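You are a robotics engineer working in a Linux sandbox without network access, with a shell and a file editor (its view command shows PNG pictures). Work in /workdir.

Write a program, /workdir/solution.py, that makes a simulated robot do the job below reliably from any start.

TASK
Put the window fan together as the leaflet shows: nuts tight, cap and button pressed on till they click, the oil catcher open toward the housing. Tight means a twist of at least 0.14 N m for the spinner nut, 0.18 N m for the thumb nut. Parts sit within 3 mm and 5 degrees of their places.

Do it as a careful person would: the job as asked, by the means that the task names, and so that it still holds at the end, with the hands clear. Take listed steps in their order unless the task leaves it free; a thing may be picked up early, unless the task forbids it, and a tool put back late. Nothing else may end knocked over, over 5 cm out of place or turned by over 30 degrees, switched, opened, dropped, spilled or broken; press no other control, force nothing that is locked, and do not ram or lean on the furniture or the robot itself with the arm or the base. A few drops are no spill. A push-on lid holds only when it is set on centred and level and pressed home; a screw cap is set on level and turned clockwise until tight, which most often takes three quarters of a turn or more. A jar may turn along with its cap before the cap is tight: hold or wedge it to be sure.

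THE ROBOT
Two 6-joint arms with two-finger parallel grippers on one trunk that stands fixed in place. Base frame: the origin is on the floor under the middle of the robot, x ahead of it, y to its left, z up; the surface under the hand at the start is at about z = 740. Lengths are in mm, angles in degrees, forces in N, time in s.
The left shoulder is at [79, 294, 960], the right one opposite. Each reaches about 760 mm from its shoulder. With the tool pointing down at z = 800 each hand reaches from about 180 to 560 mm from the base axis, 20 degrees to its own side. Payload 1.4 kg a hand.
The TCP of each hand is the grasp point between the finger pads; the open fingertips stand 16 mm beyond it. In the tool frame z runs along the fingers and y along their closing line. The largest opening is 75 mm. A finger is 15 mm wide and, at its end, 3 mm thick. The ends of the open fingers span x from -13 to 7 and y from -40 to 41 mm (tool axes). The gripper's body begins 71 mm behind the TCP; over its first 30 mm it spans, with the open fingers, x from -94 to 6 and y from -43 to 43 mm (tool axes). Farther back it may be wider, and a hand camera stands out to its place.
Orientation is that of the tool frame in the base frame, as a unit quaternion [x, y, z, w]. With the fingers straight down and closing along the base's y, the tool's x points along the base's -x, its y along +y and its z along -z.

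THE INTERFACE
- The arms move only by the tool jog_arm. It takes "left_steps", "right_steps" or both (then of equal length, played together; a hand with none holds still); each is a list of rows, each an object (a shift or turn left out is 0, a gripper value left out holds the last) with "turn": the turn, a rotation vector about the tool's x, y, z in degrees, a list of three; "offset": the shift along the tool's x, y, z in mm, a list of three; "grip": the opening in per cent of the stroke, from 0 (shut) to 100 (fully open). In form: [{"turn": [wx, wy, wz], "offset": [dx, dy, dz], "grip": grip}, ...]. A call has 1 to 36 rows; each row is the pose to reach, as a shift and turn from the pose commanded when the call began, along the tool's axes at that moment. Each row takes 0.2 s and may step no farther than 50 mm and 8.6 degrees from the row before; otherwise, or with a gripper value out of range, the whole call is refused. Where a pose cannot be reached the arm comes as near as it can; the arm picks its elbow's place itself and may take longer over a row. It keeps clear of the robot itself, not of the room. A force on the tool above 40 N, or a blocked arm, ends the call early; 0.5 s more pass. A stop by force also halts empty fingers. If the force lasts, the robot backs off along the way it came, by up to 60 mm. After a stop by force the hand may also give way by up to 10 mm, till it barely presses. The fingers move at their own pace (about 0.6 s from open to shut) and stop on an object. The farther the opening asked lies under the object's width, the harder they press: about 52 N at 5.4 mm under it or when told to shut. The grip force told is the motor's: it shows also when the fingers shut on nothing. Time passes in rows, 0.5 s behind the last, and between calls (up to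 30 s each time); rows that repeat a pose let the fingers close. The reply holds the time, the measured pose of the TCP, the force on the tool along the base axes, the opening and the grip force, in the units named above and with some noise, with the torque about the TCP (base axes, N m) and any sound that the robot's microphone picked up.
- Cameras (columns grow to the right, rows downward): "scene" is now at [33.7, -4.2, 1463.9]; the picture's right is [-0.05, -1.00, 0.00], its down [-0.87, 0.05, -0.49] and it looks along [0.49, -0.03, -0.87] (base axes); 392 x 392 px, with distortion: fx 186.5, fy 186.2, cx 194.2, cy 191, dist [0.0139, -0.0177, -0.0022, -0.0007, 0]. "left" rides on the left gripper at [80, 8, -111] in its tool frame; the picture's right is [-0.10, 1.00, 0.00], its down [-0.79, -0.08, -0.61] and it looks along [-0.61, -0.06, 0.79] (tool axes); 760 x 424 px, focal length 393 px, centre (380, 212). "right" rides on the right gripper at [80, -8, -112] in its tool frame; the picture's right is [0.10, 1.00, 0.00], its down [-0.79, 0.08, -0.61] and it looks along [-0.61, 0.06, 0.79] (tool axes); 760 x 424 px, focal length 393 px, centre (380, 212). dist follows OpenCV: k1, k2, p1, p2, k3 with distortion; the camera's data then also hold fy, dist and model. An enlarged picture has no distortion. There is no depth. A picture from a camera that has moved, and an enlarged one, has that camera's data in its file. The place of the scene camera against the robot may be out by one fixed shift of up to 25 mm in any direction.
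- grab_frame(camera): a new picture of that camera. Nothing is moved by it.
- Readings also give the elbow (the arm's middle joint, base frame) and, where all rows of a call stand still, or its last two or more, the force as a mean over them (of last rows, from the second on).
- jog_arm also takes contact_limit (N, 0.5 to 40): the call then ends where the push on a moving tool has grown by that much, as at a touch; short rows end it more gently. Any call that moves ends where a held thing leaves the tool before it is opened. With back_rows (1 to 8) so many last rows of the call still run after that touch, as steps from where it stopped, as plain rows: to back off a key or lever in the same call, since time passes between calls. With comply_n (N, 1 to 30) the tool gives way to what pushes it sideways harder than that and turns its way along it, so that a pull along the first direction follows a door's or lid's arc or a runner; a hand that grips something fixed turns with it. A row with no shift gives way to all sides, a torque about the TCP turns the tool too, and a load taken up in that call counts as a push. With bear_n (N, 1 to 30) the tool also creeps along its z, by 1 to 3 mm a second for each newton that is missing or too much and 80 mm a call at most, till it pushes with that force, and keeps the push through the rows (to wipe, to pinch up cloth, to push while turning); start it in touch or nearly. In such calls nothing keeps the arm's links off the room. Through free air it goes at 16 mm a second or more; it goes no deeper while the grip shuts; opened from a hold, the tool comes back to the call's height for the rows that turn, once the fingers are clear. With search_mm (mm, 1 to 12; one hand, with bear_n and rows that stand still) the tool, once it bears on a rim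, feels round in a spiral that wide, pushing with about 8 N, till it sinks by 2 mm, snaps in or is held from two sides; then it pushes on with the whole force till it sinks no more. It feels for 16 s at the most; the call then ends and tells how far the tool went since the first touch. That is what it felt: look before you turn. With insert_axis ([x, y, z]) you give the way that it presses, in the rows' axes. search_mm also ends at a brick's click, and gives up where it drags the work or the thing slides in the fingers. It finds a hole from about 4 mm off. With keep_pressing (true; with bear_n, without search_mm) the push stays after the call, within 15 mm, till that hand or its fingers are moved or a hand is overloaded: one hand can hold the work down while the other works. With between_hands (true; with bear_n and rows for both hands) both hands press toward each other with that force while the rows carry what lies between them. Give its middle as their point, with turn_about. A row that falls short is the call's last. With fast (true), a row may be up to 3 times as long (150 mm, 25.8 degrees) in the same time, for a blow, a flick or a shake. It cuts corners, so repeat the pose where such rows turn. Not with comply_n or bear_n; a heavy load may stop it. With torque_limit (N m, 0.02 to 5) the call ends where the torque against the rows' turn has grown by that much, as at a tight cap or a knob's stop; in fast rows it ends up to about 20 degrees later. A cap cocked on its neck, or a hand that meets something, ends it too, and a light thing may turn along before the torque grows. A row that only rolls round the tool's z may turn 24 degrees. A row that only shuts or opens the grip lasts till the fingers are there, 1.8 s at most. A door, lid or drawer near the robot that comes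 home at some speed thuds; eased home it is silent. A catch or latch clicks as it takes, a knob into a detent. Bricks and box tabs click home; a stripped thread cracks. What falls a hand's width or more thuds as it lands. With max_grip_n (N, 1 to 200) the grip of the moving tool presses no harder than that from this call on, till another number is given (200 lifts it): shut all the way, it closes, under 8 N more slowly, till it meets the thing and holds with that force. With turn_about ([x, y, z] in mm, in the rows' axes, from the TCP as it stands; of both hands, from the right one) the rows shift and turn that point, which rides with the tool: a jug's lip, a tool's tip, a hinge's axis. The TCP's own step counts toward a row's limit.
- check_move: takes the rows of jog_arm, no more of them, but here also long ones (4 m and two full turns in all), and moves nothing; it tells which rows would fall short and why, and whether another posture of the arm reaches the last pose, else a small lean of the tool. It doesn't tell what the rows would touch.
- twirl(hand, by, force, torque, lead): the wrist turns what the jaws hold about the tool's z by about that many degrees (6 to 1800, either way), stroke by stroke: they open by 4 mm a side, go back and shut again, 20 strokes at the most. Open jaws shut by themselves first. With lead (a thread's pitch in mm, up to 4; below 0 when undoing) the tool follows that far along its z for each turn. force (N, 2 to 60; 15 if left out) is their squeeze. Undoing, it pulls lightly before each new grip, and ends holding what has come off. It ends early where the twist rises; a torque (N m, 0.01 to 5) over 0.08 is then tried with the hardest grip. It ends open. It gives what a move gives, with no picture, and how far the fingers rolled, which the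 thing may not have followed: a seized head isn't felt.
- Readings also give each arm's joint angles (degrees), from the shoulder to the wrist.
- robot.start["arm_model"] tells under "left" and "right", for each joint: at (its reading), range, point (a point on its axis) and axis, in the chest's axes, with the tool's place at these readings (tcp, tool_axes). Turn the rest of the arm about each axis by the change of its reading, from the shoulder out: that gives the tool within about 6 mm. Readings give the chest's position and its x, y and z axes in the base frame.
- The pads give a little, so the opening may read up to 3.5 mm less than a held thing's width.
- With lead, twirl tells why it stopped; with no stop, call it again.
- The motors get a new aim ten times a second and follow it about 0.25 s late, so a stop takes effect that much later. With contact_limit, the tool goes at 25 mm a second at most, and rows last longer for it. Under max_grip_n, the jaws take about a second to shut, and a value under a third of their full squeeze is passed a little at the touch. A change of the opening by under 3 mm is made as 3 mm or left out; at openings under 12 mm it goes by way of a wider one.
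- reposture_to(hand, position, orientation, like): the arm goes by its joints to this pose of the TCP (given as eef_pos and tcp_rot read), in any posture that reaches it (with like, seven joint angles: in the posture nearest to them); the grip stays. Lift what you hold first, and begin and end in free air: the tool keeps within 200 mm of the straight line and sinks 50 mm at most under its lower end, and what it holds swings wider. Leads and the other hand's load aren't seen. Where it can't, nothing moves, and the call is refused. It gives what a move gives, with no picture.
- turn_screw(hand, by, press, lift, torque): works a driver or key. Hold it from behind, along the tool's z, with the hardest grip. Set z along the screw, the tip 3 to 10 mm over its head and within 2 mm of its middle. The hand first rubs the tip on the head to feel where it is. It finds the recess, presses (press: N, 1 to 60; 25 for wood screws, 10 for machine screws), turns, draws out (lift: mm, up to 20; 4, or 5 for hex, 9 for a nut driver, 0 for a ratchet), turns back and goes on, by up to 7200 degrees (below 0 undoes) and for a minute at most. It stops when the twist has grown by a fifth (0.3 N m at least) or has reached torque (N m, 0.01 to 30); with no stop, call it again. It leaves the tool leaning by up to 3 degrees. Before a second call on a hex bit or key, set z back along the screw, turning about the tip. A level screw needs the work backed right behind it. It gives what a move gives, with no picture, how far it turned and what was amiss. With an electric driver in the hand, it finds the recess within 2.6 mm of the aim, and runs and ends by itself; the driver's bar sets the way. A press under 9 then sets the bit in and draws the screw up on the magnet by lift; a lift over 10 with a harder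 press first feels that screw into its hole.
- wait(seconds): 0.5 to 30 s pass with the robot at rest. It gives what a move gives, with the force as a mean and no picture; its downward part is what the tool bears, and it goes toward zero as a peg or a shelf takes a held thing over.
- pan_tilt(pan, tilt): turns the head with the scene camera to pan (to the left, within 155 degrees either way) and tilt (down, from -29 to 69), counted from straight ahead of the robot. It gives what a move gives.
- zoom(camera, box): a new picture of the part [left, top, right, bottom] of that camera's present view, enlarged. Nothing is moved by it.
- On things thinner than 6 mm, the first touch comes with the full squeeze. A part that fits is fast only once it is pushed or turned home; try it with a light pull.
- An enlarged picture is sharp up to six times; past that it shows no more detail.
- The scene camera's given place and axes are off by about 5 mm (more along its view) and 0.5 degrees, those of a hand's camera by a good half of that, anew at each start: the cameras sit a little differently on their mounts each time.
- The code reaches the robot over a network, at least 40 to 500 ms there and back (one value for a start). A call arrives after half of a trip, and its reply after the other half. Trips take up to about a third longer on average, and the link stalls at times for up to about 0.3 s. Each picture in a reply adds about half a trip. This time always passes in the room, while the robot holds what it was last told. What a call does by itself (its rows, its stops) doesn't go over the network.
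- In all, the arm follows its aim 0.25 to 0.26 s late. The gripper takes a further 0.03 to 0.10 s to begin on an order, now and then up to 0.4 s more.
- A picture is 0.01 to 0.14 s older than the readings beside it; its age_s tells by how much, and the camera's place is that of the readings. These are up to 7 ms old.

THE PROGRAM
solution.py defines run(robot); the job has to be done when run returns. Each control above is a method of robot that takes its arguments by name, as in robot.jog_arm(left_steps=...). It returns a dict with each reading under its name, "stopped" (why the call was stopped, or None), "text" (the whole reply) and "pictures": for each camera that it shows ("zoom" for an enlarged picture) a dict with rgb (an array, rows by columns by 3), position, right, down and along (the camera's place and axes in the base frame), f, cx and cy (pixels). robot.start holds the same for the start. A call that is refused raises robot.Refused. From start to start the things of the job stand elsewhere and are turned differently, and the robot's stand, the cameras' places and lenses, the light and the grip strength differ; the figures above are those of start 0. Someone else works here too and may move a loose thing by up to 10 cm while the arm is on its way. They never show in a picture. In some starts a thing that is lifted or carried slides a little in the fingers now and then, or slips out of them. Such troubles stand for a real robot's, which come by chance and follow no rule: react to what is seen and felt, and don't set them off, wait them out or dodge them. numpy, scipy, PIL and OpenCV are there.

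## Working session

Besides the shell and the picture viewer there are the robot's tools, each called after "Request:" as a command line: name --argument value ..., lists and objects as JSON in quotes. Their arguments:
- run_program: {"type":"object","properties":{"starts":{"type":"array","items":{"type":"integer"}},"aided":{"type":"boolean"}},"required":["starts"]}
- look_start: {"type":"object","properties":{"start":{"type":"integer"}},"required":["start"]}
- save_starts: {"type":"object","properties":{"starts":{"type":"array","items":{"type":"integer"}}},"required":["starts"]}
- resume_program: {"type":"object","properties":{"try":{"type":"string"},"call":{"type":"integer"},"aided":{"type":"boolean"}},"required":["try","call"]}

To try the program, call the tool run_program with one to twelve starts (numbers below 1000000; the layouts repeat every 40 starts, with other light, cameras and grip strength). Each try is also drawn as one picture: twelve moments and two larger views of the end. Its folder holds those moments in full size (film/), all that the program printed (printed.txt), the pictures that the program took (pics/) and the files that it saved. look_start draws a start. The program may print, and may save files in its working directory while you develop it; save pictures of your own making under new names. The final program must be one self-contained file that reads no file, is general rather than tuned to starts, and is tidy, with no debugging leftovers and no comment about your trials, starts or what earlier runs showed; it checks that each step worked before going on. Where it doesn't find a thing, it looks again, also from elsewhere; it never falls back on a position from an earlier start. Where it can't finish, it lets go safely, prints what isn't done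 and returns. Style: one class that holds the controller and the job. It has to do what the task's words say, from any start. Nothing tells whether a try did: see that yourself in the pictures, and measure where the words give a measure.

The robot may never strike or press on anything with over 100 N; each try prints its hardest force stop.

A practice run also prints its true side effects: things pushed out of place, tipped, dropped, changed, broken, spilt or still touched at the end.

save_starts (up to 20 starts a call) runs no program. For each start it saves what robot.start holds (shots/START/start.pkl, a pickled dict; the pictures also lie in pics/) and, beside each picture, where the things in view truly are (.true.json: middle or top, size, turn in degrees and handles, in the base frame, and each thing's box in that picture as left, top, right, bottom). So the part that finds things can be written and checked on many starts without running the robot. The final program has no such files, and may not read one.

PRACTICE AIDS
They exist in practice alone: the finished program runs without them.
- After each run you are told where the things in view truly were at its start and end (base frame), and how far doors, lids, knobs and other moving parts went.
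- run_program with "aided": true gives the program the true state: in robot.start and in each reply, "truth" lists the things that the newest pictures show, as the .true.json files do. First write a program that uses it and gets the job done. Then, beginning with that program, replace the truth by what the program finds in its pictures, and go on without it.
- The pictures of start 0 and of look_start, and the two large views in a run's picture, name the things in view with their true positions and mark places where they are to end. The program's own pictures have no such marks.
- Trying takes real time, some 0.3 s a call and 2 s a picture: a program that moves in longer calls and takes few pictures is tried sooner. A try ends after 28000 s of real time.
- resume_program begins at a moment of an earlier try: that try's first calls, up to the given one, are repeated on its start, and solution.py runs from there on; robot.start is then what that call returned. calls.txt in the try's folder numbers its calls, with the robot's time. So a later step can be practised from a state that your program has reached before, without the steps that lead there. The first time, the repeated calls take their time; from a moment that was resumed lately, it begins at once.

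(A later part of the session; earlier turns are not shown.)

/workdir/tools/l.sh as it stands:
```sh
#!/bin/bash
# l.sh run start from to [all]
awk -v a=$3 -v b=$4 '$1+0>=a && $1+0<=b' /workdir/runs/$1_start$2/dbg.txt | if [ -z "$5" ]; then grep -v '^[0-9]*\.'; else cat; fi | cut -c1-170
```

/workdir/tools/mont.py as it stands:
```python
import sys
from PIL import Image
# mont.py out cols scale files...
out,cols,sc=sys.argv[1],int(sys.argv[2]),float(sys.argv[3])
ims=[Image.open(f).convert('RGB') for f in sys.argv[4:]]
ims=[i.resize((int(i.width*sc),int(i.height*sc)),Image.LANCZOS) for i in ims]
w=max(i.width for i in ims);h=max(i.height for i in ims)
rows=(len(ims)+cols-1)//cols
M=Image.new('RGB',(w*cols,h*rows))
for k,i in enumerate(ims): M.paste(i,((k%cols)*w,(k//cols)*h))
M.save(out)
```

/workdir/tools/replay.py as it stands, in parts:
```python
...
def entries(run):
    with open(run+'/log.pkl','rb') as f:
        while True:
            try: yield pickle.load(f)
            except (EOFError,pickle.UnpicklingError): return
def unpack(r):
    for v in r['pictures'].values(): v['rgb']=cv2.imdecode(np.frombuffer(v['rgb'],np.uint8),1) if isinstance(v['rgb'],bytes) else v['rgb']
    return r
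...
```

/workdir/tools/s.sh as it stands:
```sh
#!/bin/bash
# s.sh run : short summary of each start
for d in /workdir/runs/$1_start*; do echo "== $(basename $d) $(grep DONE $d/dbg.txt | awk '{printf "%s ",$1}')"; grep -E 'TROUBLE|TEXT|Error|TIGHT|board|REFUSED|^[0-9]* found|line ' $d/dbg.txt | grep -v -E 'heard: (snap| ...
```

Request:
run_program --starts '[20,21,22,23,24,25,26,27,28,29]'

```text
start 20: the program ran to its end; ended at 1882 s after 920 calls; force stops 0; side effects: none; picture: runs/019_start20/film.png
truly, at the start (base frame, mm): window fan housing middle [558.0, -2.0, 799.0], turned -93.0 degrees; brass spacer middle [325.0, 291.0, 746.0], turned -20.0 degrees; grease ring middle [670.0, 369.0, 776.0], turned 16.0 degrees; fan wheel middle [477.0, 231.0, 765.0], turned -90.0 degrees; red washer middle [674.0, 185.0, 760.0], turned -90.0 degrees; fan guard middle [619.0, -260.0, 780.0], turned -90.0 degrees; oil catcher middle [359.0, 417.0, 753.0], turned -142.0 degrees; spinner nut middle [383.0, -357.0, 758.0], turned 117.0 degrees; thumb nut middle [388.0, -160.0, 750.0], turned 81.0 degrees; thumb nut middle [459.0, -374.0, 758.0], turned 59.0 degrees; guard cap middle [437.0, -230.0, 756.0], turned -8.0 degrees; speed button middle [485.0, -205.0, 760.0], turned -109.0 degrees; fan wheel board middle [564.0, 290.0, 751.0], turned -90.0 degrees; fan guard board middle [564.0, -280.0, 745.0], turned -90.0 degrees; red lacquer tray middle [434.0, -735.0, 749.0], turned -90.0 degrees
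truly, at the end (base frame, mm): window fan housing middle [462.0, 5.0, 799.0], turned -92.0 degrees; grease ring middle [482.0, 4.0, 796.0], turned -20.0 degrees; fan wheel middle [483.0, 4.0, 793.0], turned -131.0 degrees; fan guard middle [483.0, 4.0, 837.0], turned -92.0 degrees; oil catcher middle [366.0, 47.0, 775.0], turned -180.0 degrees; spinner nut middle [483.0, 5.0, 826.0], turned -173.0 degrees; thumb nut middle [398.0, -76.0, 854.0], turned -170.0 degrees; thumb nut middle [568.0, 85.0, 854.0], turned 51.0 degrees; guard cap middle [483.0, 4.0, 867.0], turned 59.0 degrees; speed button middle [353.0, -27.0, 786.0], turned -71.0 degrees
The fan is put together.

start 21: the program ran to its end; ended at 2121 s after 1001 calls; force stops 0; side effects: none; picture: runs/019_start21/film.png
truly, at the start (base frame, mm): window fan housing middle [548.0, -138.0, 799.0], turned -90.0 degrees; brass spacer middle [442.0, 3.0, 751.0], turned -179.0 degrees; grease ring middle [642.0, 198.0, 776.0], turned -90.0 degrees; fan wheel middle [355.0, 135.0, 760.0], turned -173.0 degrees; red washer middle [686.0, 52.0, 760.0], turned -90.0 degrees; fan guard middle [560.0, -512.0, 780.0], turned 15.0 degrees; oil catcher middle [368.0, 264.0, 765.0], turned -35.0 degrees; spinner nut middle [491.0, -317.0, 763.0], turned 128.0 degrees; thumb nut middle [354.0, -439.0, 748.0], turned 122.0 degrees; guard cap middle [310.0, -344.0, 746.0], turned -77.0 degrees; speed button middle [359.0, -489.0, 750.0], turned -8.0 degrees; fan wheel board middle [577.0, 158.0, 751.0], turned -90.0 degrees; fan guard board middle [572.0, -412.0, 745.0], turned -90.0 degrees
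truly, at the end (base frame, mm): window fan housing middle [449.0, -127.0, 799.0], turned -91.0 degrees; grease ring middle [470.0, -126.0, 796.0], turned -134.0 degrees; fan wheel middle [471.0, -126.0, 793.0], turned -22.0 degrees; fan guard middle [470.0, -127.0, 837.0], turned 89.0 degrees; oil catcher middle [351.0, -86.0, 775.0], turned -91.0 degrees; spinner nut middle [470.0, -127.0, 826.0], turned -22.0 degrees; thumb nut middle [554.0, -45.0, 854.0], turned -88.0 degrees; thumb nut middle [385.0, -209.0, 854.0], turned 137.0 degrees; guard cap middle [470.0, -127.0, 867.0], turned 92.0 degrees; speed button middle [340.0, -160.0, 786.0], turned 150.0 degrees
The fan is put together.

start 22: the program ran to its end; ended at 1470 s after 794 calls; force stops 0; side effects: none; picture: runs/019_start22/film.png
truly, at the start (base frame, mm): window fan housing middle [537.0, -111.0, 799.0], turned 92.0 degrees; brass spacer middle [498.0, 336.0, 751.0], turned 13.0 degrees; grease ring middle [703.0, 280.0, 774.0], turned -169.0 degrees; fan wheel middle [437.0, 122.0, 765.0], turned -64.0 degrees; red washer middle [672.0, 84.0, 760.0], turned -90.0 degrees; fan guard middle [691.0, -430.0, 780.0], turned 82.0 degrees; oil catcher middle [376.0, 293.0, 771.0], turned 42.0 degrees; spinner nut middle [401.0, -300.0, 763.0], turned 77.0 degrees; thumb nut middle [507.0, -314.0, 758.0], turned 98.0 degrees; thumb nut middle [368.0, -242.0, 748.0], turned -101.0 degrees; guard cap middle [339.0, -415.0, 746.0], turned 59.0 degrees; speed button middle [387.0, -496.0, 750.0], turned -147.0 degrees; fan wheel board middle [561.0, 189.0, 751.0], turned -90.0 degrees; fan guard board middle [565.0, -381.0, 745.0], turned -90.0 degrees
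truly, at the end (base frame, mm): window fan housing middle [369.0, -93.0, 799.0], turned 97.0 degrees; grease ring middle [350.0, -95.0, 796.0], turned 114.0 degrees; fan wheel middle [347.0, -94.0, 793.0], turned 103.0 degrees; red washer middle [348.0, -95.0, 810.0], turned -173.0 degrees; fan guard middle [348.0, -95.0, 837.0], turned 97.0 degrees; oil catcher middle [471.0, -121.0, 775.0], turned 97.0 degrees; spinner nut middle [348.0, -95.0, 826.0], turned 124.0 degrees; thumb nut middle [276.0, -188.0, 854.0], turned 73.0 degrees; thumb nut middle [421.0, -3.0, 854.0], turned -56.0 degrees; guard cap middle [348.0, -95.0, 867.0], turned -104.0 degrees; speed button middle [472.0, -45.0, 786.0], turned 170.0 degrees
The fan is put together.

start 23: the program ran to its end; ended at 1833 s after 1016 calls; force stops 0; side effects: none; picture: runs/019_start23/film.png
truly, at the start (base frame, mm): window fan housing middle [560.0, 54.0, 799.0], turned -86.0 degrees; brass spacer middle [412.0, 488.0, 751.0], turned -174.0 degrees; grease ring middle [697.0, 376.0, 776.0], turned 83.0 degrees; fan wheel middle [494.0, 294.0, 765.0], turned -104.0 degrees; red washer middle [674.0, 235.0, 760.0], turned -90.0 degrees; fan guard middle [619.0, -210.0, 780.0], turned -90.0 degrees; oil catcher middle [356.0, 298.0, 765.0], turned -127.0 degrees; spinner nut middle [410.0, -102.0, 763.0], turned 155.0 degrees; thumb nut middle [487.0, -224.0, 758.0], turned 166.0 degrees; thumb nut middle [452.0, -293.0, 758.0], turned -104.0 degrees; guard cap middle [388.0, -260.0, 753.0], turned -51.0 degrees; speed button middle [380.0, -331.0, 750.0], turned -69.0 degrees; red lacquer tray middle [434.0, -685.0, 749.0], turned -90.0 degrees; fan wheel board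 middle [564.0, 340.0, 751.0], turned -90.0 degrees; fan guard board middle [564.0, -230.0, 745.0], turned -90.0 degrees
truly, at the end (base frame, mm): window fan housing middle [464.0, 53.0, 799.0], turned -85.0 degrees; grease ring middle [484.0, 55.0, 796.0], turned 42.0 degrees; fan wheel middle [485.0, 56.0, 793.0], turned 30.0 degrees; fan guard middle [486.0, 55.0, 837.0], turned -86.0 degrees; oil catcher middle [365.0, 84.0, 775.0], turned -85.0 degrees; spinner nut middle [485.0, 55.0, 826.0], turned -170.0 degrees; thumb nut middle [562.0, 144.0, 854.0], turned 124.0 degrees; thumb nut middle [409.0, -35.0, 854.0], turned -45.0 degrees; guard cap middle [486.0, 55.0, 867.0], turned 104.0 degrees; speed button middle [360.0, 10.0, 786.0], turned 75.0 degrees
The fan is put together.

start 24: the program ran to its end; ended at 1747 s after 845 calls; force stops 0; side effects: none; picture: runs/019_start24/film.png
truly, at the start (base frame, mm): window fan housing middle [596.0, -52.0, 799.0], turned -89.0 degrees; brass spacer middle [483.0, 364.0, 756.0], turned -113.0 degrees; grease ring middle [698.0, 304.0, 776.0], turned 83.0 degrees; fan wheel middle [392.0, 198.0, 759.0], turned -145.0 degrees; red washer middle [724.0, 135.0, 760.0], turned -90.0 degrees; fan guard middle [669.0, -310.0, 780.0], turned -90.0 degrees; oil catcher middle [561.0, 300.0, 775.0], turned 119.0 degrees; spinner nut middle [511.0, -414.0, 763.0], turned -156.0 degrees; thumb nut middle [536.0, -238.0, 758.0], turned 134.0 degrees; thumb nut middle [421.0, -447.0, 748.0], turned 141.0 degrees; guard cap middle [400.0, -258.0, 746.0], turned -103.0 degrees; speed button middle [416.0, -383.0, 750.0], turned 65.0 degrees; fan wheel board middle [614.0, 240.0,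 751.0], turned -90.0 degrees; fan guard board middle [614.0, -330.0, 745.0], turned -90.0 degrees
truly, at the end (base frame, mm): window fan housing middle [474.0, -45.0, 799.0], turned -87.0 degrees; grease ring middle [495.0, -45.0, 796.0], turned 23.0 degrees; fan wheel middle [497.0, -45.0, 793.0], turned -62.0 degrees; fan guard middle [496.0, -45.0, 837.0], turned -87.0 degrees; oil catcher middle [374.0, -11.0, 775.0], turned -87.0 degrees; spinner nut middle [495.0, -44.0, 826.0], turned -33.0 degrees; thumb nut middle [417.0, -131.0, 854.0], turned -86.0 degrees; thumb nut middle [574.0, 43.0, 854.0], turned -101.0 degrees; guard cap middle [496.0, -45.0, 867.0], turned 100.0 degrees; speed button middle [368.0, -86.0, 786.0], turned -132.0 degrees
The fan is put together.

start 25: the program ran to its end; ended at 1835 s after 1045 calls; force stops 0; side effects: none; picture: runs/019_start25/film.png
truly, at the start (base frame, mm): window fan housing middle [614.0, -128.0, 799.0], turned -93.0 degrees; brass spacer middle [554.0, 131.0, 756.0], turned -33.0 degrees; grease ring middle [757.0, 202.0, 776.0], turned 82.0 degrees; fan wheel middle [384.0, 79.0, 760.0], turned 174.0 degrees; red washer middle [709.0, 54.0, 760.0], turned -89.0 degrees; fan guard middle [720.0, -490.0, 779.0], turned 174.0 degrees; oil catcher middle [516.0, 207.0, 775.0], turned 44.0 degrees; spinner nut middle [427.0, -558.0, 753.0], turned 14.0 degrees; thumb nut middle [402.0, -388.0, 748.0], turned -114.0 degrees; thumb nut middle [529.0, -414.0, 758.0], turned -97.0 degrees; guard cap middle [568.0, -507.0, 756.0], turned -40.0 degrees; speed button middle [498.0, -347.0, 760.0], turned 50.0 degrees
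truly, at the end (base frame, mm): window fan housing middle [454.0, -126.0, 799.0], turned -93.0 degrees; grease ring middle [476.0, -126.0, 796.0], turned 28.0 degrees; fan wheel middle [477.0, -127.0, 793.0], turned -38.0 degrees; red washer middle [475.0, -127.0, 810.0], turned -134.0 degrees; fan guard middle [476.0, -127.0, 837.0], turned -93.0 degrees; oil catcher middle [359.0, -81.0, 775.0], turned -93.0 degrees; spinner nut middle [475.0, -127.0, 826.0], turned 111.0 degrees; thumb nut middle [562.0, -49.0, 854.0], turned -74.0 degrees; thumb nut middle [388.0, -206.0, 854.0], turned -137.0 degrees; guard cap middle [476.0, -127.0, 867.0], turned -19.0 degrees; speed button middle [344.0, -155.0, 786.0], turned -109.0 degrees
The fan is put together.

start 26: the program ran to its end; ended at 2189 s after 1231 calls; force stops 0; side effects: none; picture: runs/019_start26/film.png
truly, at the start (base frame, mm): window fan housing middle [611.0, -39.0, 799.0], turned -87.0 degrees; brass spacer middle [474.0, 296.0, 756.0], turned 158.0 degrees; grease ring middle [683.0, 267.0, 776.0], turned -90.0 degrees; fan wheel middle [532.0, 167.0, 765.0], turned -90.0 degrees; red washer middle [729.0, 122.0, 760.0], turned -90.0 degrees; fan guard middle [716.0, -401.0, 780.0], turned 168.0 degrees; oil catcher middle [409.0, 181.0, 765.0], turned 147.0 degrees; spinner nut middle [448.0, -193.0, 758.0], turned -103.0 degrees; thumb nut middle [547.0, -457.0, 758.0], turned 79.0 degrees; thumb nut middle [459.0, -395.0, 758.0], turned -134.0 degrees; guard cap middle [381.0, -252.0, 746.0], turned -24.0 degrees; speed button middle [473.0, -462.0, 760.0], turned -54.0 degrees; fan wheel board middle [618.0, 227.0, 751.0], turned -90.0 degrees
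truly, at the end (base frame, mm): window fan housing middle [467.0, -59.0, 799.0], turned -81.0 degrees; grease ring middle [487.0, -55.0, 796.0], turned -127.0 degrees; fan wheel middle [487.0, -57.0, 793.0], turned -170.0 degrees; fan guard middle [488.0, -57.0, 837.0], turned -81.0 degrees; oil catcher middle [363.0, -36.0, 775.0], turned -81.0 degrees; spinner nut middle [488.0, -56.0, 826.0], turned -156.0 degrees; thumb nut middle [419.0, -151.0, 854.0], turned 92.0 degrees; thumb nut middle [557.0, 39.0, 854.0], turned -144.0 degrees; guard cap middle [488.0, -57.0, 867.0], turned 55.0 degrees; speed button middle [366.0, -111.0, 786.0], turned 1.0 degrees
The fan is put together.

start 27: the program ran to its end; ended at 1779 s after 946 calls; force stops 0; side effects: none; picture: runs/019_start27/film.png
truly, at the start (base frame, mm): window fan housing middle [598.0, -135.0, 799.0], turned -89.0 degrees; brass spacer middle [484.0, 177.0, 756.0], turned -15.0 degrees; grease ring middle [759.0, 224.0, 774.0], turned -115.0 degrees; fan wheel middle [527.0, 81.0, 765.0], turned -90.0 degrees; red washer middle [724.0, 35.0, 760.0], turned -90.0 degrees; fan guard middle [704.0, -483.0, 780.0], turned 85.0 degrees; oil catcher middle [427.0, 204.0, 765.0], turned 73.0 degrees; spinner nut middle [531.0, -293.0, 763.0], turned 49.0 degrees; thumb nut middle [463.0, -348.0, 758.0], turned -35.0 degrees; thumb nut middle [396.0, -285.0, 748.0], turned 128.0 degrees; guard cap middle [532.0, -502.0, 756.0], turned -144.0 degrees; speed button middle [428.0, -461.0, 750.0], turned -46.0 degrees; fan guard board middle [614.0, -430.0, 745.0], turned -90.0 degrees
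truly, at the end (base frame, mm): window fan housing middle [450.0, -142.0, 799.0], turned -90.0 degrees; grease ring middle [471.0, -144.0, 796.0], turned -179.0 degrees; fan wheel middle [472.0, -144.0, 793.0], turned -121.0 degrees; red washer middle [471.0, -143.0, 810.0], turned -137.0 degrees; fan guard middle [471.0, -143.0, 837.0], turned 90.0 degrees; oil catcher middle [353.0, -102.0, 775.0], turned -90.0 degrees; spinner nut middle [471.0, -142.0, 826.0], turned 160.0 degrees; thumb nut middle [554.0, -60.0, 854.0], turned 46.0 degrees; thumb nut middle [388.0, -225.0, 854.0], turned -148.0 degrees; guard cap middle [471.0, -143.0, 867.0], turned 55.0 degrees; speed button middle [342.0, -177.0, 786.0], turned 93.0 degrees
The fan is put together.

start 28: the program ran to its end; ended at 1631 s after 908 calls; force stops 0; side effects: none; picture: runs/019_start28/film.png
truly, at the start (base frame, mm): window fan housing middle [617.0, -88.0, 799.0], turned 97.0 degrees; brass spacer middle [337.0, 240.0, 746.0], turned -166.0 degrees; grease ring middle [751.0, 303.0, 773.0], turned 64.0 degrees; fan wheel middle [528.0, 132.0, 765.0], turned -90.0 degrees; red washer middle [724.0, 85.0, 760.0], turned -90.0 degrees; fan guard middle [668.0, -359.0, 780.0], turned -90.0 degrees; oil catcher middle [515.0, 286.0, 775.0], turned -122.0 degrees; spinner nut middle [538.0, -276.0, 763.0], turned 73.0 degrees; thumb nut middle [457.0, -505.0, 758.0], turned -106.0 degrees; thumb nut middle [397.0, -277.0, 748.0], turned -175.0 degrees; guard cap middle [346.0, -352.0, 746.0], turned 153.0 degrees; speed button middle [411.0, -336.0, 750.0], turned 13.0 degrees; fan wheel board middle [615.0, 191.0, 751.0], turned -90.0 degrees
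truly, at the end (base frame, mm): window fan housing middle [386.0, -94.0, 799.0], turned 87.0 degrees; grease ring middle [366.0, -94.0, 796.0], turned -22.0 degrees; fan wheel middle [364.0, -95.0, 793.0], turned -151.0 degrees; red washer middle [365.0, -94.0, 810.0], turned -155.0 degrees; fan guard middle [365.0, -94.0, 837.0], turned -93.0 degrees; oil catcher middle [482.0, -139.0, 775.0], turned 88.0 degrees; spinner nut middle [365.0, -93.0, 826.0], turned 161.0 degrees; thumb nut middle [278.0, -172.0, 854.0], turned -113.0 degrees; thumb nut middle [452.0, -14.0, 854.0], turned -93.0 degrees; guard cap middle [365.0, -94.0, 867.0], turned 151.0 degrees; speed button middle [495.0, -65.0, 786.0], turned 1.0 degrees
The fan is put together.

start 29: the program ran to its end; ended at 1926 s after 957 calls; force stops 0; side effects: none; picture: runs/019_start29/film.png
truly, at the start (base frame, mm): window fan housing middle [563.0, 20.0, 799.0], turned -94.0 degrees; brass spacer middle [358.0, 172.0, 746.0], turned 100.0 degrees; grease ring middle [725.0, 365.0, 774.0], turned 121.0 degrees; fan wheel middle [477.0, 231.0, 765.0], turned -90.0 degrees; red washer middle [674.0, 185.0, 760.0], turned -90.0 degrees; fan guard middle [619.0, -260.0, 780.0], turned -90.0 degrees; oil catcher middle [483.0, 475.0, 753.0], turned 156.0 degrees; spinner nut middle [385.0, -291.0, 758.0], turned 71.0 degrees; thumb nut middle [407.0, -202.0, 758.0], turned 149.0 degrees; thumb nut middle [349.0, -239.0, 748.0], turned -112.0 degrees; guard cap middle [476.0, -398.0, 756.0], turned -10.0 degrees; speed button middle [386.0, -362.0, 755.0], turned 92.0 degrees; fan wheel board middle [564.0, 290.0, 751.0], turned -90.0 degrees; fan guard board middle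 [564.0, -280.0, 745.0], turned -90.0 degrees
truly, at the end (base frame, mm): window fan housing middle [452.0, 8.0, 799.0], turned -95.0 degrees; grease ring middle [474.0, 6.0, 796.0], turned 37.0 degrees; fan wheel middle [473.0, 8.0, 793.0], turned 36.0 degrees; fan guard middle [472.0, 7.0, 837.0], turned -95.0 degrees; oil catcher middle [358.0, 55.0, 775.0], turned -95.0 degrees; spinner nut middle [473.0, 7.0, 826.0], turned 138.0 degrees; thumb nut middle [563.0, 83.0, 854.0], turned -178.0 degrees; thumb nut middle [384.0, -69.0, 854.0], turned -71.0 degrees; guard cap middle [472.0, 7.0, 867.0], turned 17.0 degrees; speed button middle [342.0, -18.0, 786.0], turned -135.0 degrees
The fan is put together.
```

View /workdir/runs/019_start20/film.png

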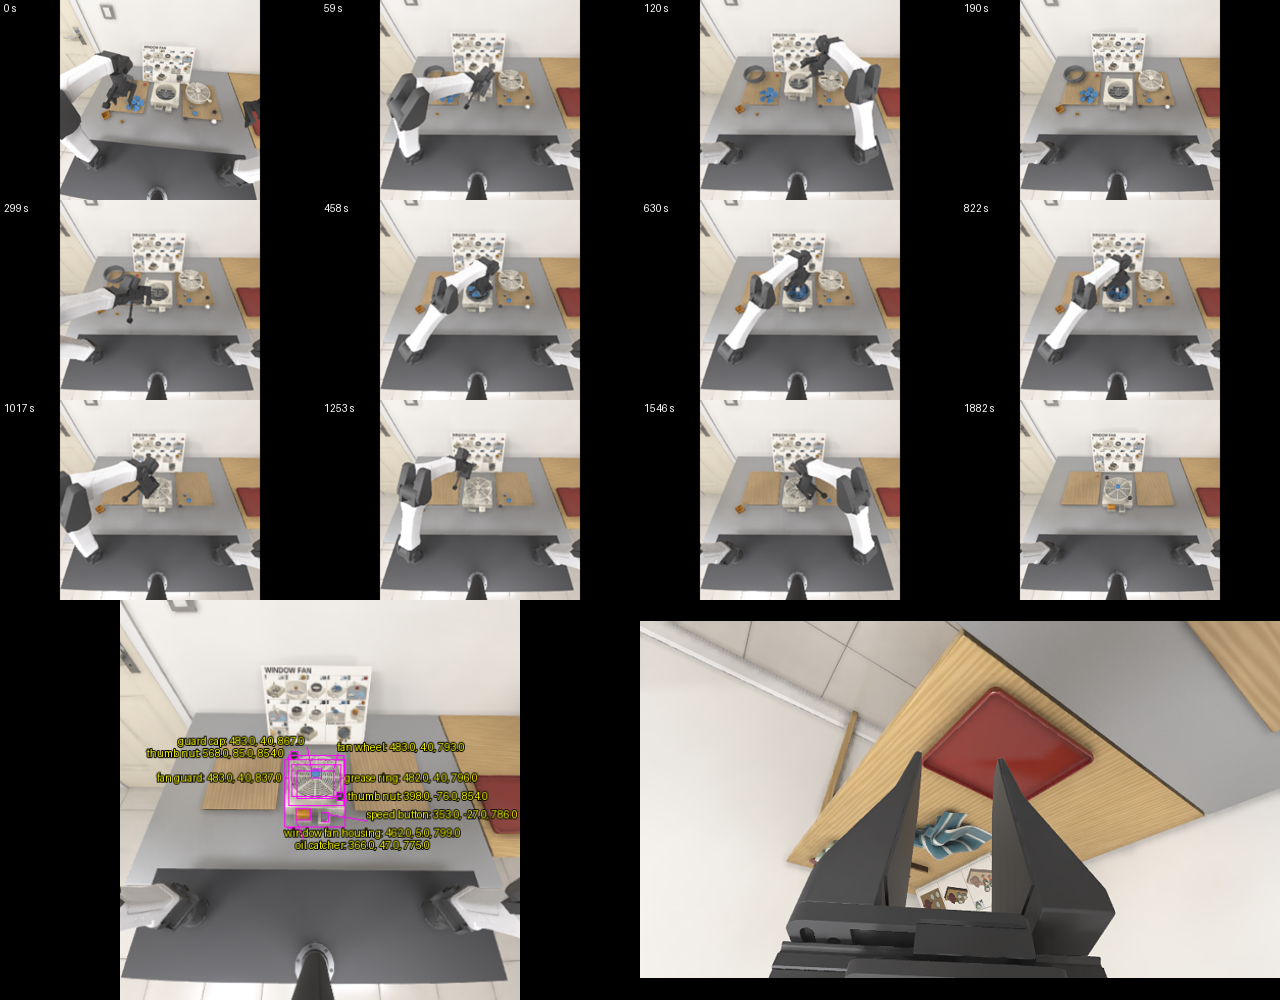

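```bash
cd /workdir; cp solution.py old/sol019.py; cp -r src old/src019; tools/s.sh 019 150 14; ls runs/019_start20 | grep -v '^o0'; ls runs/019_start20/film
```

```text
== 019_start20 169 197 231 260 429 459 664 798 841 888 916 
920 END           
== 019_start21 295 325 357 392 523 552 723 899 927 967 998 
157 TROUBLE it isn't clear how it lies
177 TROUBLE it isn't clear how it lies
179 TROUBLE no hand can take it as it lies
212 TROUBLE the fingers missed it
225 found brass spacer 0.15 [448.7 5.3 751. ] tilt 90 dir 90 yaw -89.8
1001 END           
== 019_start22 149 180 212 246 361 412 535 670 698 756 791 
15 found housing 0.18 [ 535.5 -117.7 804.5] tilt 0 dir 153 yaw 89.2
19 found oil catcher 0.20 [389.8 284.5 764.7] tilt 91 dir 132 yaw 41.5
372 TIGHT travel -7.75 [19.04 0.4 ]
794 END           
== 019_start23 236 263 296 326 466 497 733 914 949 981 1012 
182 TROUBLE it doesn't sit on its seat
195 found brass spacer 0.19 [477.6 66.7 769.9] tilt 0 dir 174 yaw 0.0
687 TEXT ['stopped in row 4 (left hand): the held thing left the tool; the commanded pose is now the measured one']
716 TEXT ['stopped in row 7 (left hand): the held thing left the tool; the commanded pose is now the measured one']
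854 TEXT ['stopped in row 11 (right hand): the held thing left the tool; the commanded pose is now the measured one']
894 TEXT ['stopped in row 11 (right hand): the held thing left the tool; the commanded pose is now the measured one']
1016 END           
== 019_start24 170 202 229 261 409 435 593 712 742 797 842 
845 END           
== 019_start25 181 214 245 318 445 552 744 881 909 966 1042 
18 found fan guard 0.16 [ 716.1 -508.1 780.3] tilt 5 dir -43 yaw 38.7
18 found grease ring 0.14 [771.3 186.1 767.2] tilt 1 dir -149 yaw -0.0
463 board [-10.94 21.79 -4.53]
488 board [-22.62 -15.74 -9.87]
497 found fan guard 0.20 [ 680.7 -544.4 780.1] tilt 5 dir -37 yaw 164.0
511 board [-29.95 5.33 -15. ]
520 found fan guard 0.18 [ 665.2 -533.3 780.1] tilt 5 dir -40 yaw 159.4
848 TEXT ['stopped in row 9 (right hand): the held thing left the tool; the commanded pose is now the measured one']
1045 END           
== 019_start26 201 226 259 287 445 818 997 1120 1145 1188 1217 
462 board [-10.45 18.8 -4.54]
490 board [-28.1 -14.4 2.64]
615 TROUBLE it doesn't go on
640 board [-45.78 16.18 -4.17]
748 TROUBLE it doesn't go on
773 TROUBLE the fingers missed it
952 TEXT ['stopped in row 9 (left hand): the held thing left the tool; the commanded pose is now the measured one']
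1098 TEXT ['stopped in row 10 (right hand): the held thing left the tool; the commanded pose is now the measured one']
1230 board [-31.72 12.14 -4.22]
1231 END           
== 019_start27 200 236 294 331 461 486 687 823 849 896 943 
243 TROUBLE it isn't where it was
473 TIGHT travel -6.48 [21.6 0.4]
787 TEXT ['stopped in row 10 (right hand): the held thing left the tool; the commanded pose is now the measured one']
946 END           
== 019_start28 149 176 233 339 464 486 607 757 783 866 905 
180 TROUBLE it isn't where it was
908 END           
== 019_start29 172 209 279 311 455 481 684 826 858 920 953 
213 TROUBLE it isn't where it was
812 TEXT ['stopped in row 12 (right hand): the held thing left the tool; the commanded pose is now the measured one']
957 END           
calls.txt
dbg.txt
film
film.png
log.pkl
pics
printed.txt
snap.pkl
solution.py
00_0s.png
01_59s.png
02_120s.png
03_190s.png
04_299s.png
05_458s.png
06_630s.png
07_822s.png
08_1017s.png
09_1253s.png
10_1546s.png
11_1882s.png
```

```bash
cd /workdir; tools/l.sh 019 20 841 890; ls runs/019_start20/o08[4-9]* runs/019_start20/o09*
```

```text
841  seat using 0.94 45 [-0.9 -0.3 -0.2 -0.1] guard 0.92 543 [-0.2 -0.7 -1.1 -0.4] part 0.89 [-0.6 -0.2 -1.8 -0.7 0. -0. ]
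841  gap [-0.1 0.2 0.4] 0.72 
841 DONE guard cap  t 1715.10
841 look left 3.39 [12. -7. 139. 30. -12. -40.]
844 inspect oil catcher 0.80 [356.2 419.6 754.5] tilt 2 dir -109 yaw -51.6
844 plan oil catcher 15.05 direct inf pick 1.05 place 2.99 False
844   way left [-11. 0. 13.] 45 [14. 20. 163. -49. -18. -19.] [2. 54. 97. 61. -30. 35.]
847 inspect oil catcher 0.84 [357.4 419.8 753.6] tilt 1 dir -98 yaw -51.3
850  gripped 49.40 [-2.7 -0.9 1. 0.1 -0.3 -0.2]
852 held oil catcher 0.85 [-1.69 -0.48 1.43 1.24 0.18 -0.13] 49.40
858 plan oil catcher 6.02 direct 6.02 pick 1.09 place 2.99 True
858   way left [-11. 0. 13.] 125 [39. 18. 135. 23. 34. 80.] [-47. 23. 125. 3. -23. -42.]
861 inspect oil catcher 0.91 [320.4 419.6 766.6] tilt 90 dir -45 yaw -135.0
864  gripped 49.10 [-0.4 0.1 -0.2 -0. -0.2 0.1]
866 held oil catcher 1.00 [0.89 0.07 -0.94 -0.34 0.16 0.03] 49.10
867 watch 0.94 [455.9 5. 804.5] tilt 0 dir -166 yaw -92.1
871  seat using 0.86 344 [0.7 0.4 -0.7 0.1] guard 0.74 582 [1.4 0.3 -1. 0. ] part 0.99 [-0. -0. 0. -0.1 -0.3 -0.1]
875  seat using 0.84 340 [0.4 -0.6 -0.4 -0.1] guard 0.70 576 [0.7 -0.6 -1.8 -0.1] part 1.00 [-0. 0. -0. 0.1 0.2 -0. ]
877   lower 22.86 23.19 [1.4 -23.2 0.1 -0.1 0.3 -0.1] 
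878   lower 17.86 18.79 [0.6 -18.8 -0.4 -0.1 0.2 0. ] 
879   lower 5.86 5.32 [0.7 -5.3 0. -0.1 0.1 -0.1] 
880   lower -1.80 4.15 [1.1 -4.1 -0.2 0. 0.2 -0.1] 
881   lower -3.80 3.85 [1.1 -3.8 -0.2 0. 0.2 -0.1] 
883   jiggle 4.36 [1. -4.3 0.2 0.1 0.2 -0.1] 
888  seat using 0.84 346 [0.5 -0.6 -0.4 -0.2] guard 0.75 604 [0.7 -0.5 -1.9 -0.2] part 0.90 [0.9 0.2 -3.5 0.7 0.2 0.5]
888  gap [0.7 -0.6 0.9] 0.83 
888 DONE oil catcher  t 1810.20
888 plan speed button 4.06 direct 4.06 pick 1.21 place 2.73 True
888   way right [0. 0. 9.] 0 [18. 50. 84. 47. -1. -80.] [49. 38. 97. 44. -1. -87.]
runs/019_start20/o0841_seat0.jpg
runs/019_start20/o0841_seat1.jpg
runs/019_start20/o0844_inspect.jpg
runs/019_start20/o0847_inspect.jpg
runs/019_start20/o0852_held.jpg
runs/019_start20/o0861_inspect.jpg
runs/019_start20/o0866_held.jpg
runs/019_start20/o0867_flat.jpg
runs/019_start20/o0871_seat0.jpg
runs/019_start20/o0871_seat1.jpg
runs/019_start20/o0875_seat0.jpg
runs/019_start20/o0875_seat1.jpg
runs/019_start20/o0888_seat0.jpg
runs/019_start20/o0888_seat1.jpg
runs/019_start20/o0893_inspect.jpg
runs/019_start20/o0898_held.jpg
runs/019_start20/o0899_flat.jpg
runs/019_start20/o0903_seat0.jpg
runs/019_start20/o0903_seat1.jpg
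runs/019_start20/o0906_seat0.jpg
runs/019_start20/o0906_seat1.jpg
runs/019_start20/o0916_seat0.jpg
runs/019_start20/o0916_seat1.jpg
runs/019_start20/o0920_end.jpg
```

```bash
cd /workdir; tools/l.sh 019 23 135 236
```

```text
138 watch 0.91 [455.4 64.3 804.5] tilt 0 dir -154 yaw -85.4
138 plan brass spacer 11.28 direct inf pick 1.52 place 1.53 False
138   way left [0. 0. 8.] -90 [34. 45. 94. 40. 0. -63.] [26. 31. 120. 28. 1. 71.]
141 inspect brass spacer 0.95 [403.2 501.7 751.7] tilt 89 dir 96 yaw -87.6
141 plan brass spacer 9.75 direct 9.75 pick 1.04 place 1.53 True
141   way left [0. 0. 10.] 60 [44. 66. 65. 67. 24. -47.] [-17. 43. 113. -19. 49. 40.]
143 inspect brass spacer 1.00 [402.5 500.5 751.1] tilt 90 dir 96 yaw 101.3
147  gripped 20.30 [0.7 -0.7 -0.5 0.3 0.5 -0.1]
149 held brass spacer 0.96 [1.33 -0.09 -1.85 0.03 1.67 0.01] 20.30
150 watch 0.94 [455.4 64.3 804.5] tilt 0 dir -154 yaw -85.4
155  seat using 0.81 380 [-0. -0.8 -0.3 -0.3] part 1.00 [-0. 0.1 -0. 0. -0.1 -0.1]
158  seat using 0.84 399 [0.2 -0.4 0.4 -0.1] part 0.99 [-0. -0. -0. 0. -0. -0.]
164   lower 59.09 61.57 [-0.1 -0.9 61.6 -0.4 -0.1 0.2] 
165   lower 54.09 58.43 [-0.2 -1. 58.4 -0.5 -0. 0.2] 
166   lower 49.09 50.19 [0.2 0.2 50.2 -0.1 -0.2 0.1] 
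167   lower 37.09 45.85 [-1. -0. 45.8 -0.4 0.4 -0.2] 
168   lower 25.09 44.95 [-2.5 0.9 44.9 0.1 1.8 -0.7] 
170   jiggle 42.38 [0.7 -0.4 42.4 0.1 0.5 0. ] 
171   lower 27.45 30.54 [0.4 -0.9 30.5 -0.1 0.4 0.1] 
172   lower 15.45 18.37 [0.6 -0.7 18.4 -0.1 0.4 0.1] 
173   lower 3.45 6.00 [0.3 -0.6 6. -0.3 0.4 0.1] 
174   lower 1.45 3.70 [0.3 -0.3 3.7 -0.2 0.3 0.1] 
179  seat using 0.89 15 [-0. 0.1 0.2 -0.3] part 0.00 [-0. 0. -0. 0. 0. 0.]
182  seat using 0.82 64 [-0.6 -0.1 0.3 -0.4] part 0.00 [-0. 0. -0. 0. 0. 0.]
182 TROUBLE it doesn't sit on its seat
195 watch 0.91 [455.4 64.4 804.5] tilt 0 dir -155 yaw -85.4
195 found brass spacer 0.19 [477.6 66.7 769.9] tilt 0 dir 174 yaw 0.0
195 plan brass spacer 3.41 direct 3.41 pick 1.62 place 1.53 True
195   way left [0. 0. 10.] 0 [-25. 64. 52. 63. 2. -64.] [-35. 56. 67. 56. 2. 101.]
199 inspect brass spacer 0.97 [476.7 66. 771.3] tilt 0 dir 72 yaw 0.0
202  gripped 20.30 [0.2 -0.3 -1.3 -0. -0.1 0. ]
204 held brass spacer 0.96 [-0.31 -0.16 -0.19 0.05 -0.02 -0.03] 20.30
205 watch 0.90 [455.3 64.3 804.5] tilt 0 dir -154 yaw -85.4
209  seat using 0.83 307 [0.7 0.1 0.3 0. ] part 0.95 [-0. 0. 0. 0. 0.1 -0. ]
213  seat using 0.86 281 [0.3 -0.4 0.4 -0.1] part 0.97 [-0. 0. -0. -0.1 0. 0.1]
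219   lower 58.24 61.42 [0.1 -0.4 61.4 -0. 0.2 0.1] 
220   lower 53.24 58.87 [0.1 -0.3 58.9 0. 0.3 0.1] 
221   lower 48.24 55.12 [-0.7 0.7 55.1 0.3 0.5 0.1] 
222   lower 36.24 44.76 [-0.5 0.7 44.8 0.4 0.5 0.1] 
223   lower 24.24 31.97 [-0.3 0.8 32. 0.4 0.5 0. ] 
224   lower 12.24 21.83 [-0.1 1.1 21.8 0.3 0.4 0. ] 
225   lower 0.24 8.77 [-0.5 1.3 8.8 0.2 0.3 0. ] 
226   lower -1.80 6.54 [-0.2 1.2 6.5 0.3 0.4 0. ] 
227   lower -3.80 4.47 [0.2 0.9 4.5 0.1 0.3 0. ] 
228   lower -5.80 2.70 [-0.1 1.2 2.7 0.2 0.3 0. ] 
229   lower -7.80 2.20 [-0.1 1.2 2.2 0.2 0.3 0. ] 
231   jiggle 4.48 [-0.8 1.1 4.5 -0. 0.3 0.1] 
236  seat using 0.84 260 [0.1 -0.5 0.5 0.1] part 0.94 [-0.2 0.5 -4.4 -0.5 0.4 0. ]
236  gap [0.3 0. -0.8] 0.10 
236 DONE brass spacer  t 438.10
236 plan grease ring 6.31 direct 6.31 pick 3.50 place 1.38 True
236   way left [0. 78.1 51. ] -20 [14. 72. 37. 65. 20. -106.] [-18. 36. 98. 44. 22. -93.]
```

```bash
cd /workdir; tools/l.sh 019 26 445 620 | cut -c1-140 | head -90
```

```text
445  seat using 0.90 163 [-0.5 -0.2 -0.2 -0.1] part 0.86 [-0.6 -0.7 1. 0.3 -0.1 0. ]
445  gap [0.2 -0.4 0.6] 0.38 
445 DONE spinner nut  t 830.30
445 push right [613.69 -484.75 740. ] [-0.73 0.69 0. ] 35 5.97 [-20. 68. 58. 18. -4. -1.] [-11.46 24.75 -5.44]
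462 board [-10.45 18.8 -4.54]
471 watch 0.88 [456.8 -59.6 804.5] tilt 0 dir 44 yaw -80.3
471 push right [605.26 -186.5 740. ] [-0.74 -0.67 -0. ] 50 4.61 [11. 70. 49. 35. -3. 0.] [-16.37 -35.36 7.77]
490 board [-28.1 -14.4 2.64]
499 watch 0.88 [456.8 -59.6 804.5] tilt 0 dir 44 yaw -80.3
499 plan fan guard 9.76 direct 9.76 pick 5.38 place 1.92 True
499   way right [0. 0. 50.] 45 [-8. 69. 48. 24. 7. 10.] [18. 43. 77. 44. -44. -61.]
502 inspect fan guard 0.79 [ 689. -410.5 778.3] tilt 1 dir 6 yaw 170.8
506  gripped 38.20 [-0.7 0.1 -0.9 -0.1 -0.1 -0.1]
508 held fan guard 0.72 [-3.65 0.64 8.68 -0.26 12.35 0.07] 38.20
509 watch 0.88 [456.8 -59.6 804.5] tilt 0 dir 44 yaw -80.3
512  seat using 0.00 0 [0. 0. -0. 0.] part 0.75 [0.6 -0. 0.3 0. 0.4 -0.7]
515  seat using 0.00 0 [0. 0. -0. 0.] part 0.69 [6.4 -0.2 -1.1 -0.1 0.6 0.5]
518   lower 13.47 15.85 [-0.8 -0.3 15.9 -0. 0.5 -0. ] 
519   lower 8.47 14.08 [-0.7 -0.2 14.1 0. 0.4 0.1] 
520   lower 3.47 14.04 [-0.8 0.4 14.1 0.3 0.5 -0.1] 
522   jiggle 14.13 [-0.8 2.5 14.2 0.7 0.5 0. ] 
526  seat using 0.00 0 [0. 0. -0. 0.] part 0.64 [0.4 -0.1 0. -1.1 0.6 0.2]
532   lower 14.91 19.40 [0.8 0.9 19.4 0.4 -0.2 -0.1] 
533   lower 9.91 14.93 [0.7 1.3 14.9 0.2 -0.1 -0.2] 
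534   lower 4.91 13.30 [0.6 1.5 13.3 0.2 -0.1 -0.2] 
535   lower -0.09 12.58 [0.5 1.9 12.6 0.1 -0. -0.4] 
537   jiggle 12.79 [0.5 2.6 12.8 0.4 -0.1 -0.1] 
539   jiggle 14.21 [-2. 3.4 14.3 1. 0.3 0.3] 
542  seat using 0.00 0 [0. 0. -0. 0.] part 0.75 [-2.3 0.2 -3.7 0.5 0.9 0.9]
546   lower 14.93 17.29 [0.3 -0.3 17.3 -0.1 0. -0.1] 
547   lower 9.93 16.88 [0.1 -0.3 16.9 -0.1 0.1 -0. ] 
549   jiggle 17.38 [-1.3 0.2 17.4 0. 0.6 -0. ] 
551   jiggle 16.49 [-1.3 0.2 16.5 0.1 0.6 -0. ] 
552   lower 6.88 15.96 [-1.7 1. 16. 0.2 0.7 -0.1] 
555  seat using 0.00 0 [0. 0. -0. 0.] part 0.79 [-0.2 -0.6 -8. -1.5 0.6 0.3]
557   lower 15.19 16.93 [0.2 -1. 16.9 0. 0. -0.1] 
558   lower 10.19 16.62 [-0.3 0.2 16.6 0.2 0.1 -0. ] 
560   jiggle 16.09 [-1.2 0.4 16.1 0.4 0.3 0. ] 
561   lower 6.12 16.65 [-1.6 1.6 16.6 0.7 0.5 -0.2] 
564  seat using 0.00 0 [0. 0. -0. 0.] part 0.83 [0.3 -0.1 -2.4 -0.6 0.5 -0.2]
570   lower 14.94 15.20 [-0.4 -1.5 15.2 -0.4 -0.1 0.1] 
571   lower 9.94 14.72 [-0.4 -1.2 14.7 -0.3 -0.1 0.1] 
572   lower 4.94 14.43 [-0.5 -0.8 14.4 -0.3 -0.1 0.1] 
574   jiggle 15.03 [-2.3 0. 15. -0.1 0.7 0. ] 
577  seat using 0.00 0 [0. 0. -0. 0.] part 0.91 [-0.1 -0. 0.2 0.3 0.6 -0.1]
583   lower 13.18 16.36 [0.6 0.9 16.4 0.1 0.1 0.1] 
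584   lower 8.18 15.67 [0.1 2.9 15.6 0.2 0.3 -0.2] 
586   jiggle 15.85 [-1.2 1.6 15.8 0.4 0.6 0.3] 
589  seat using 0.00 0 [0. 0. -0. 0.] part 0.90 [-0.4 0.1 2.6 0.1 0.3 0.1]
595   lower 13.65 18.61 [0.5 1.4 18.6 0.4 0.1 0.1] 
596   lower 8.65 16.66 [0. 2.4 16.6 0.7 0.1 0.1] 
597   lower 3.65 16.18 [-0.8 3.2 16.2 0.7 0.3 0. ] 
599   jiggle 16.50 [-2.4 2.6 16.5 0.8 0.6 0.3] 
605  seat using 0.00 0 [0. 0. -0. 0.] part 0.87 [-2.2 0.4 6.2 0.1 -1.1 0.1]
611   lower 15.60 18.81 [-1.2 4.4 18.8 1.6 0.2 0.4] 
612   lower 10.60 18.46 [-1.5 4.8 18.5 1.7 0.2 0.4] 
614   jiggle 17.59 [-3.4 -0.1 17.6 0.7 0.8 0.8] 
615   lower 7.96 17.35 [-4. 0.3 17.4 1. 0.9 1. ] 
615 TROUBLE it doesn't go on
```

```bash
cd /workdir; python3 tools/mont.py tmp/m.png 2 0.8 runs/019_start20/o0844_inspect.jpg runs/019_start20/o0861_inspect.jpg runs/019_start20/o0888_seat0.jpg runs/019_start20/o0920_end.jpg
```

```text
(no output)
```

View /workdir/tmp/m.png

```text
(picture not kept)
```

```bash
cd /workdir; cat tools/raw.py; python3 - <<'E'
import sys; sys.path.insert(0,'/workdir/tools')
from replay import entries,unpack
import cv2,numpy as np
ims={}
for k,(name,kw,r) in enumerate(entries('/workdir/runs/019_start20')):
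    if k in(844,847,852): ims[k]=list(unpack(r)['pictures'].values())[0]['rgb']
a=cv2.resize(ims[844][110:320,280:500],None,fx=3,fy=3,interpolation=cv2.INTER_CUBIC)
o=np.zeros((848,660+760,3),np.uint8); o[:630,:660]=a; o[:424,660:]=ims[847]; o[424:,660:]=ims[852]
cv2.imwrite('/workdir/tmp/m.png',o[...,::-1])
E
```

```text
# raw.py out cols scale run:start:call ... : montage of raw pictures from logs
import sys; sys.path.insert(0,'/workdir/tools')
from replay import *
out,cols,sc=sys.argv[1],int(sys.argv[2]),float(sys.argv[3]); want=[a.split(':') for a in sys.argv[4:]]; got={}
for run,st in {tuple(w[:2]) for w in want}:
    ns={int(w[2]) for w in want if w[:2]==[run,st]}
    for n,(name,kw,r) in enumerate(entries(f'/workdir/runs/{run}_start{st}')):
        if n in ns:
            im=list(unpack(r)['pictures'].values())[0]['rgb'][...,::-1]; c=np.zeros((424,760,3),np.uint8); c[:im.shape[0],:im.shape[1]]=im; got[run,st,str(n)]=cv2.resize(c,None,fx=sc,fy=sc,interpolation=cv2.INTER_AREA)
        if n>=max(ns): break
ims=[got[tuple(w)] for w in want]; ims+=[ims[0]*0]*(-len(ims)%cols)
cv2.imwrite(out,np.vstack([np.hstack(ims[k:k+cols]) for k in range(0,len(ims),cols)]))
```

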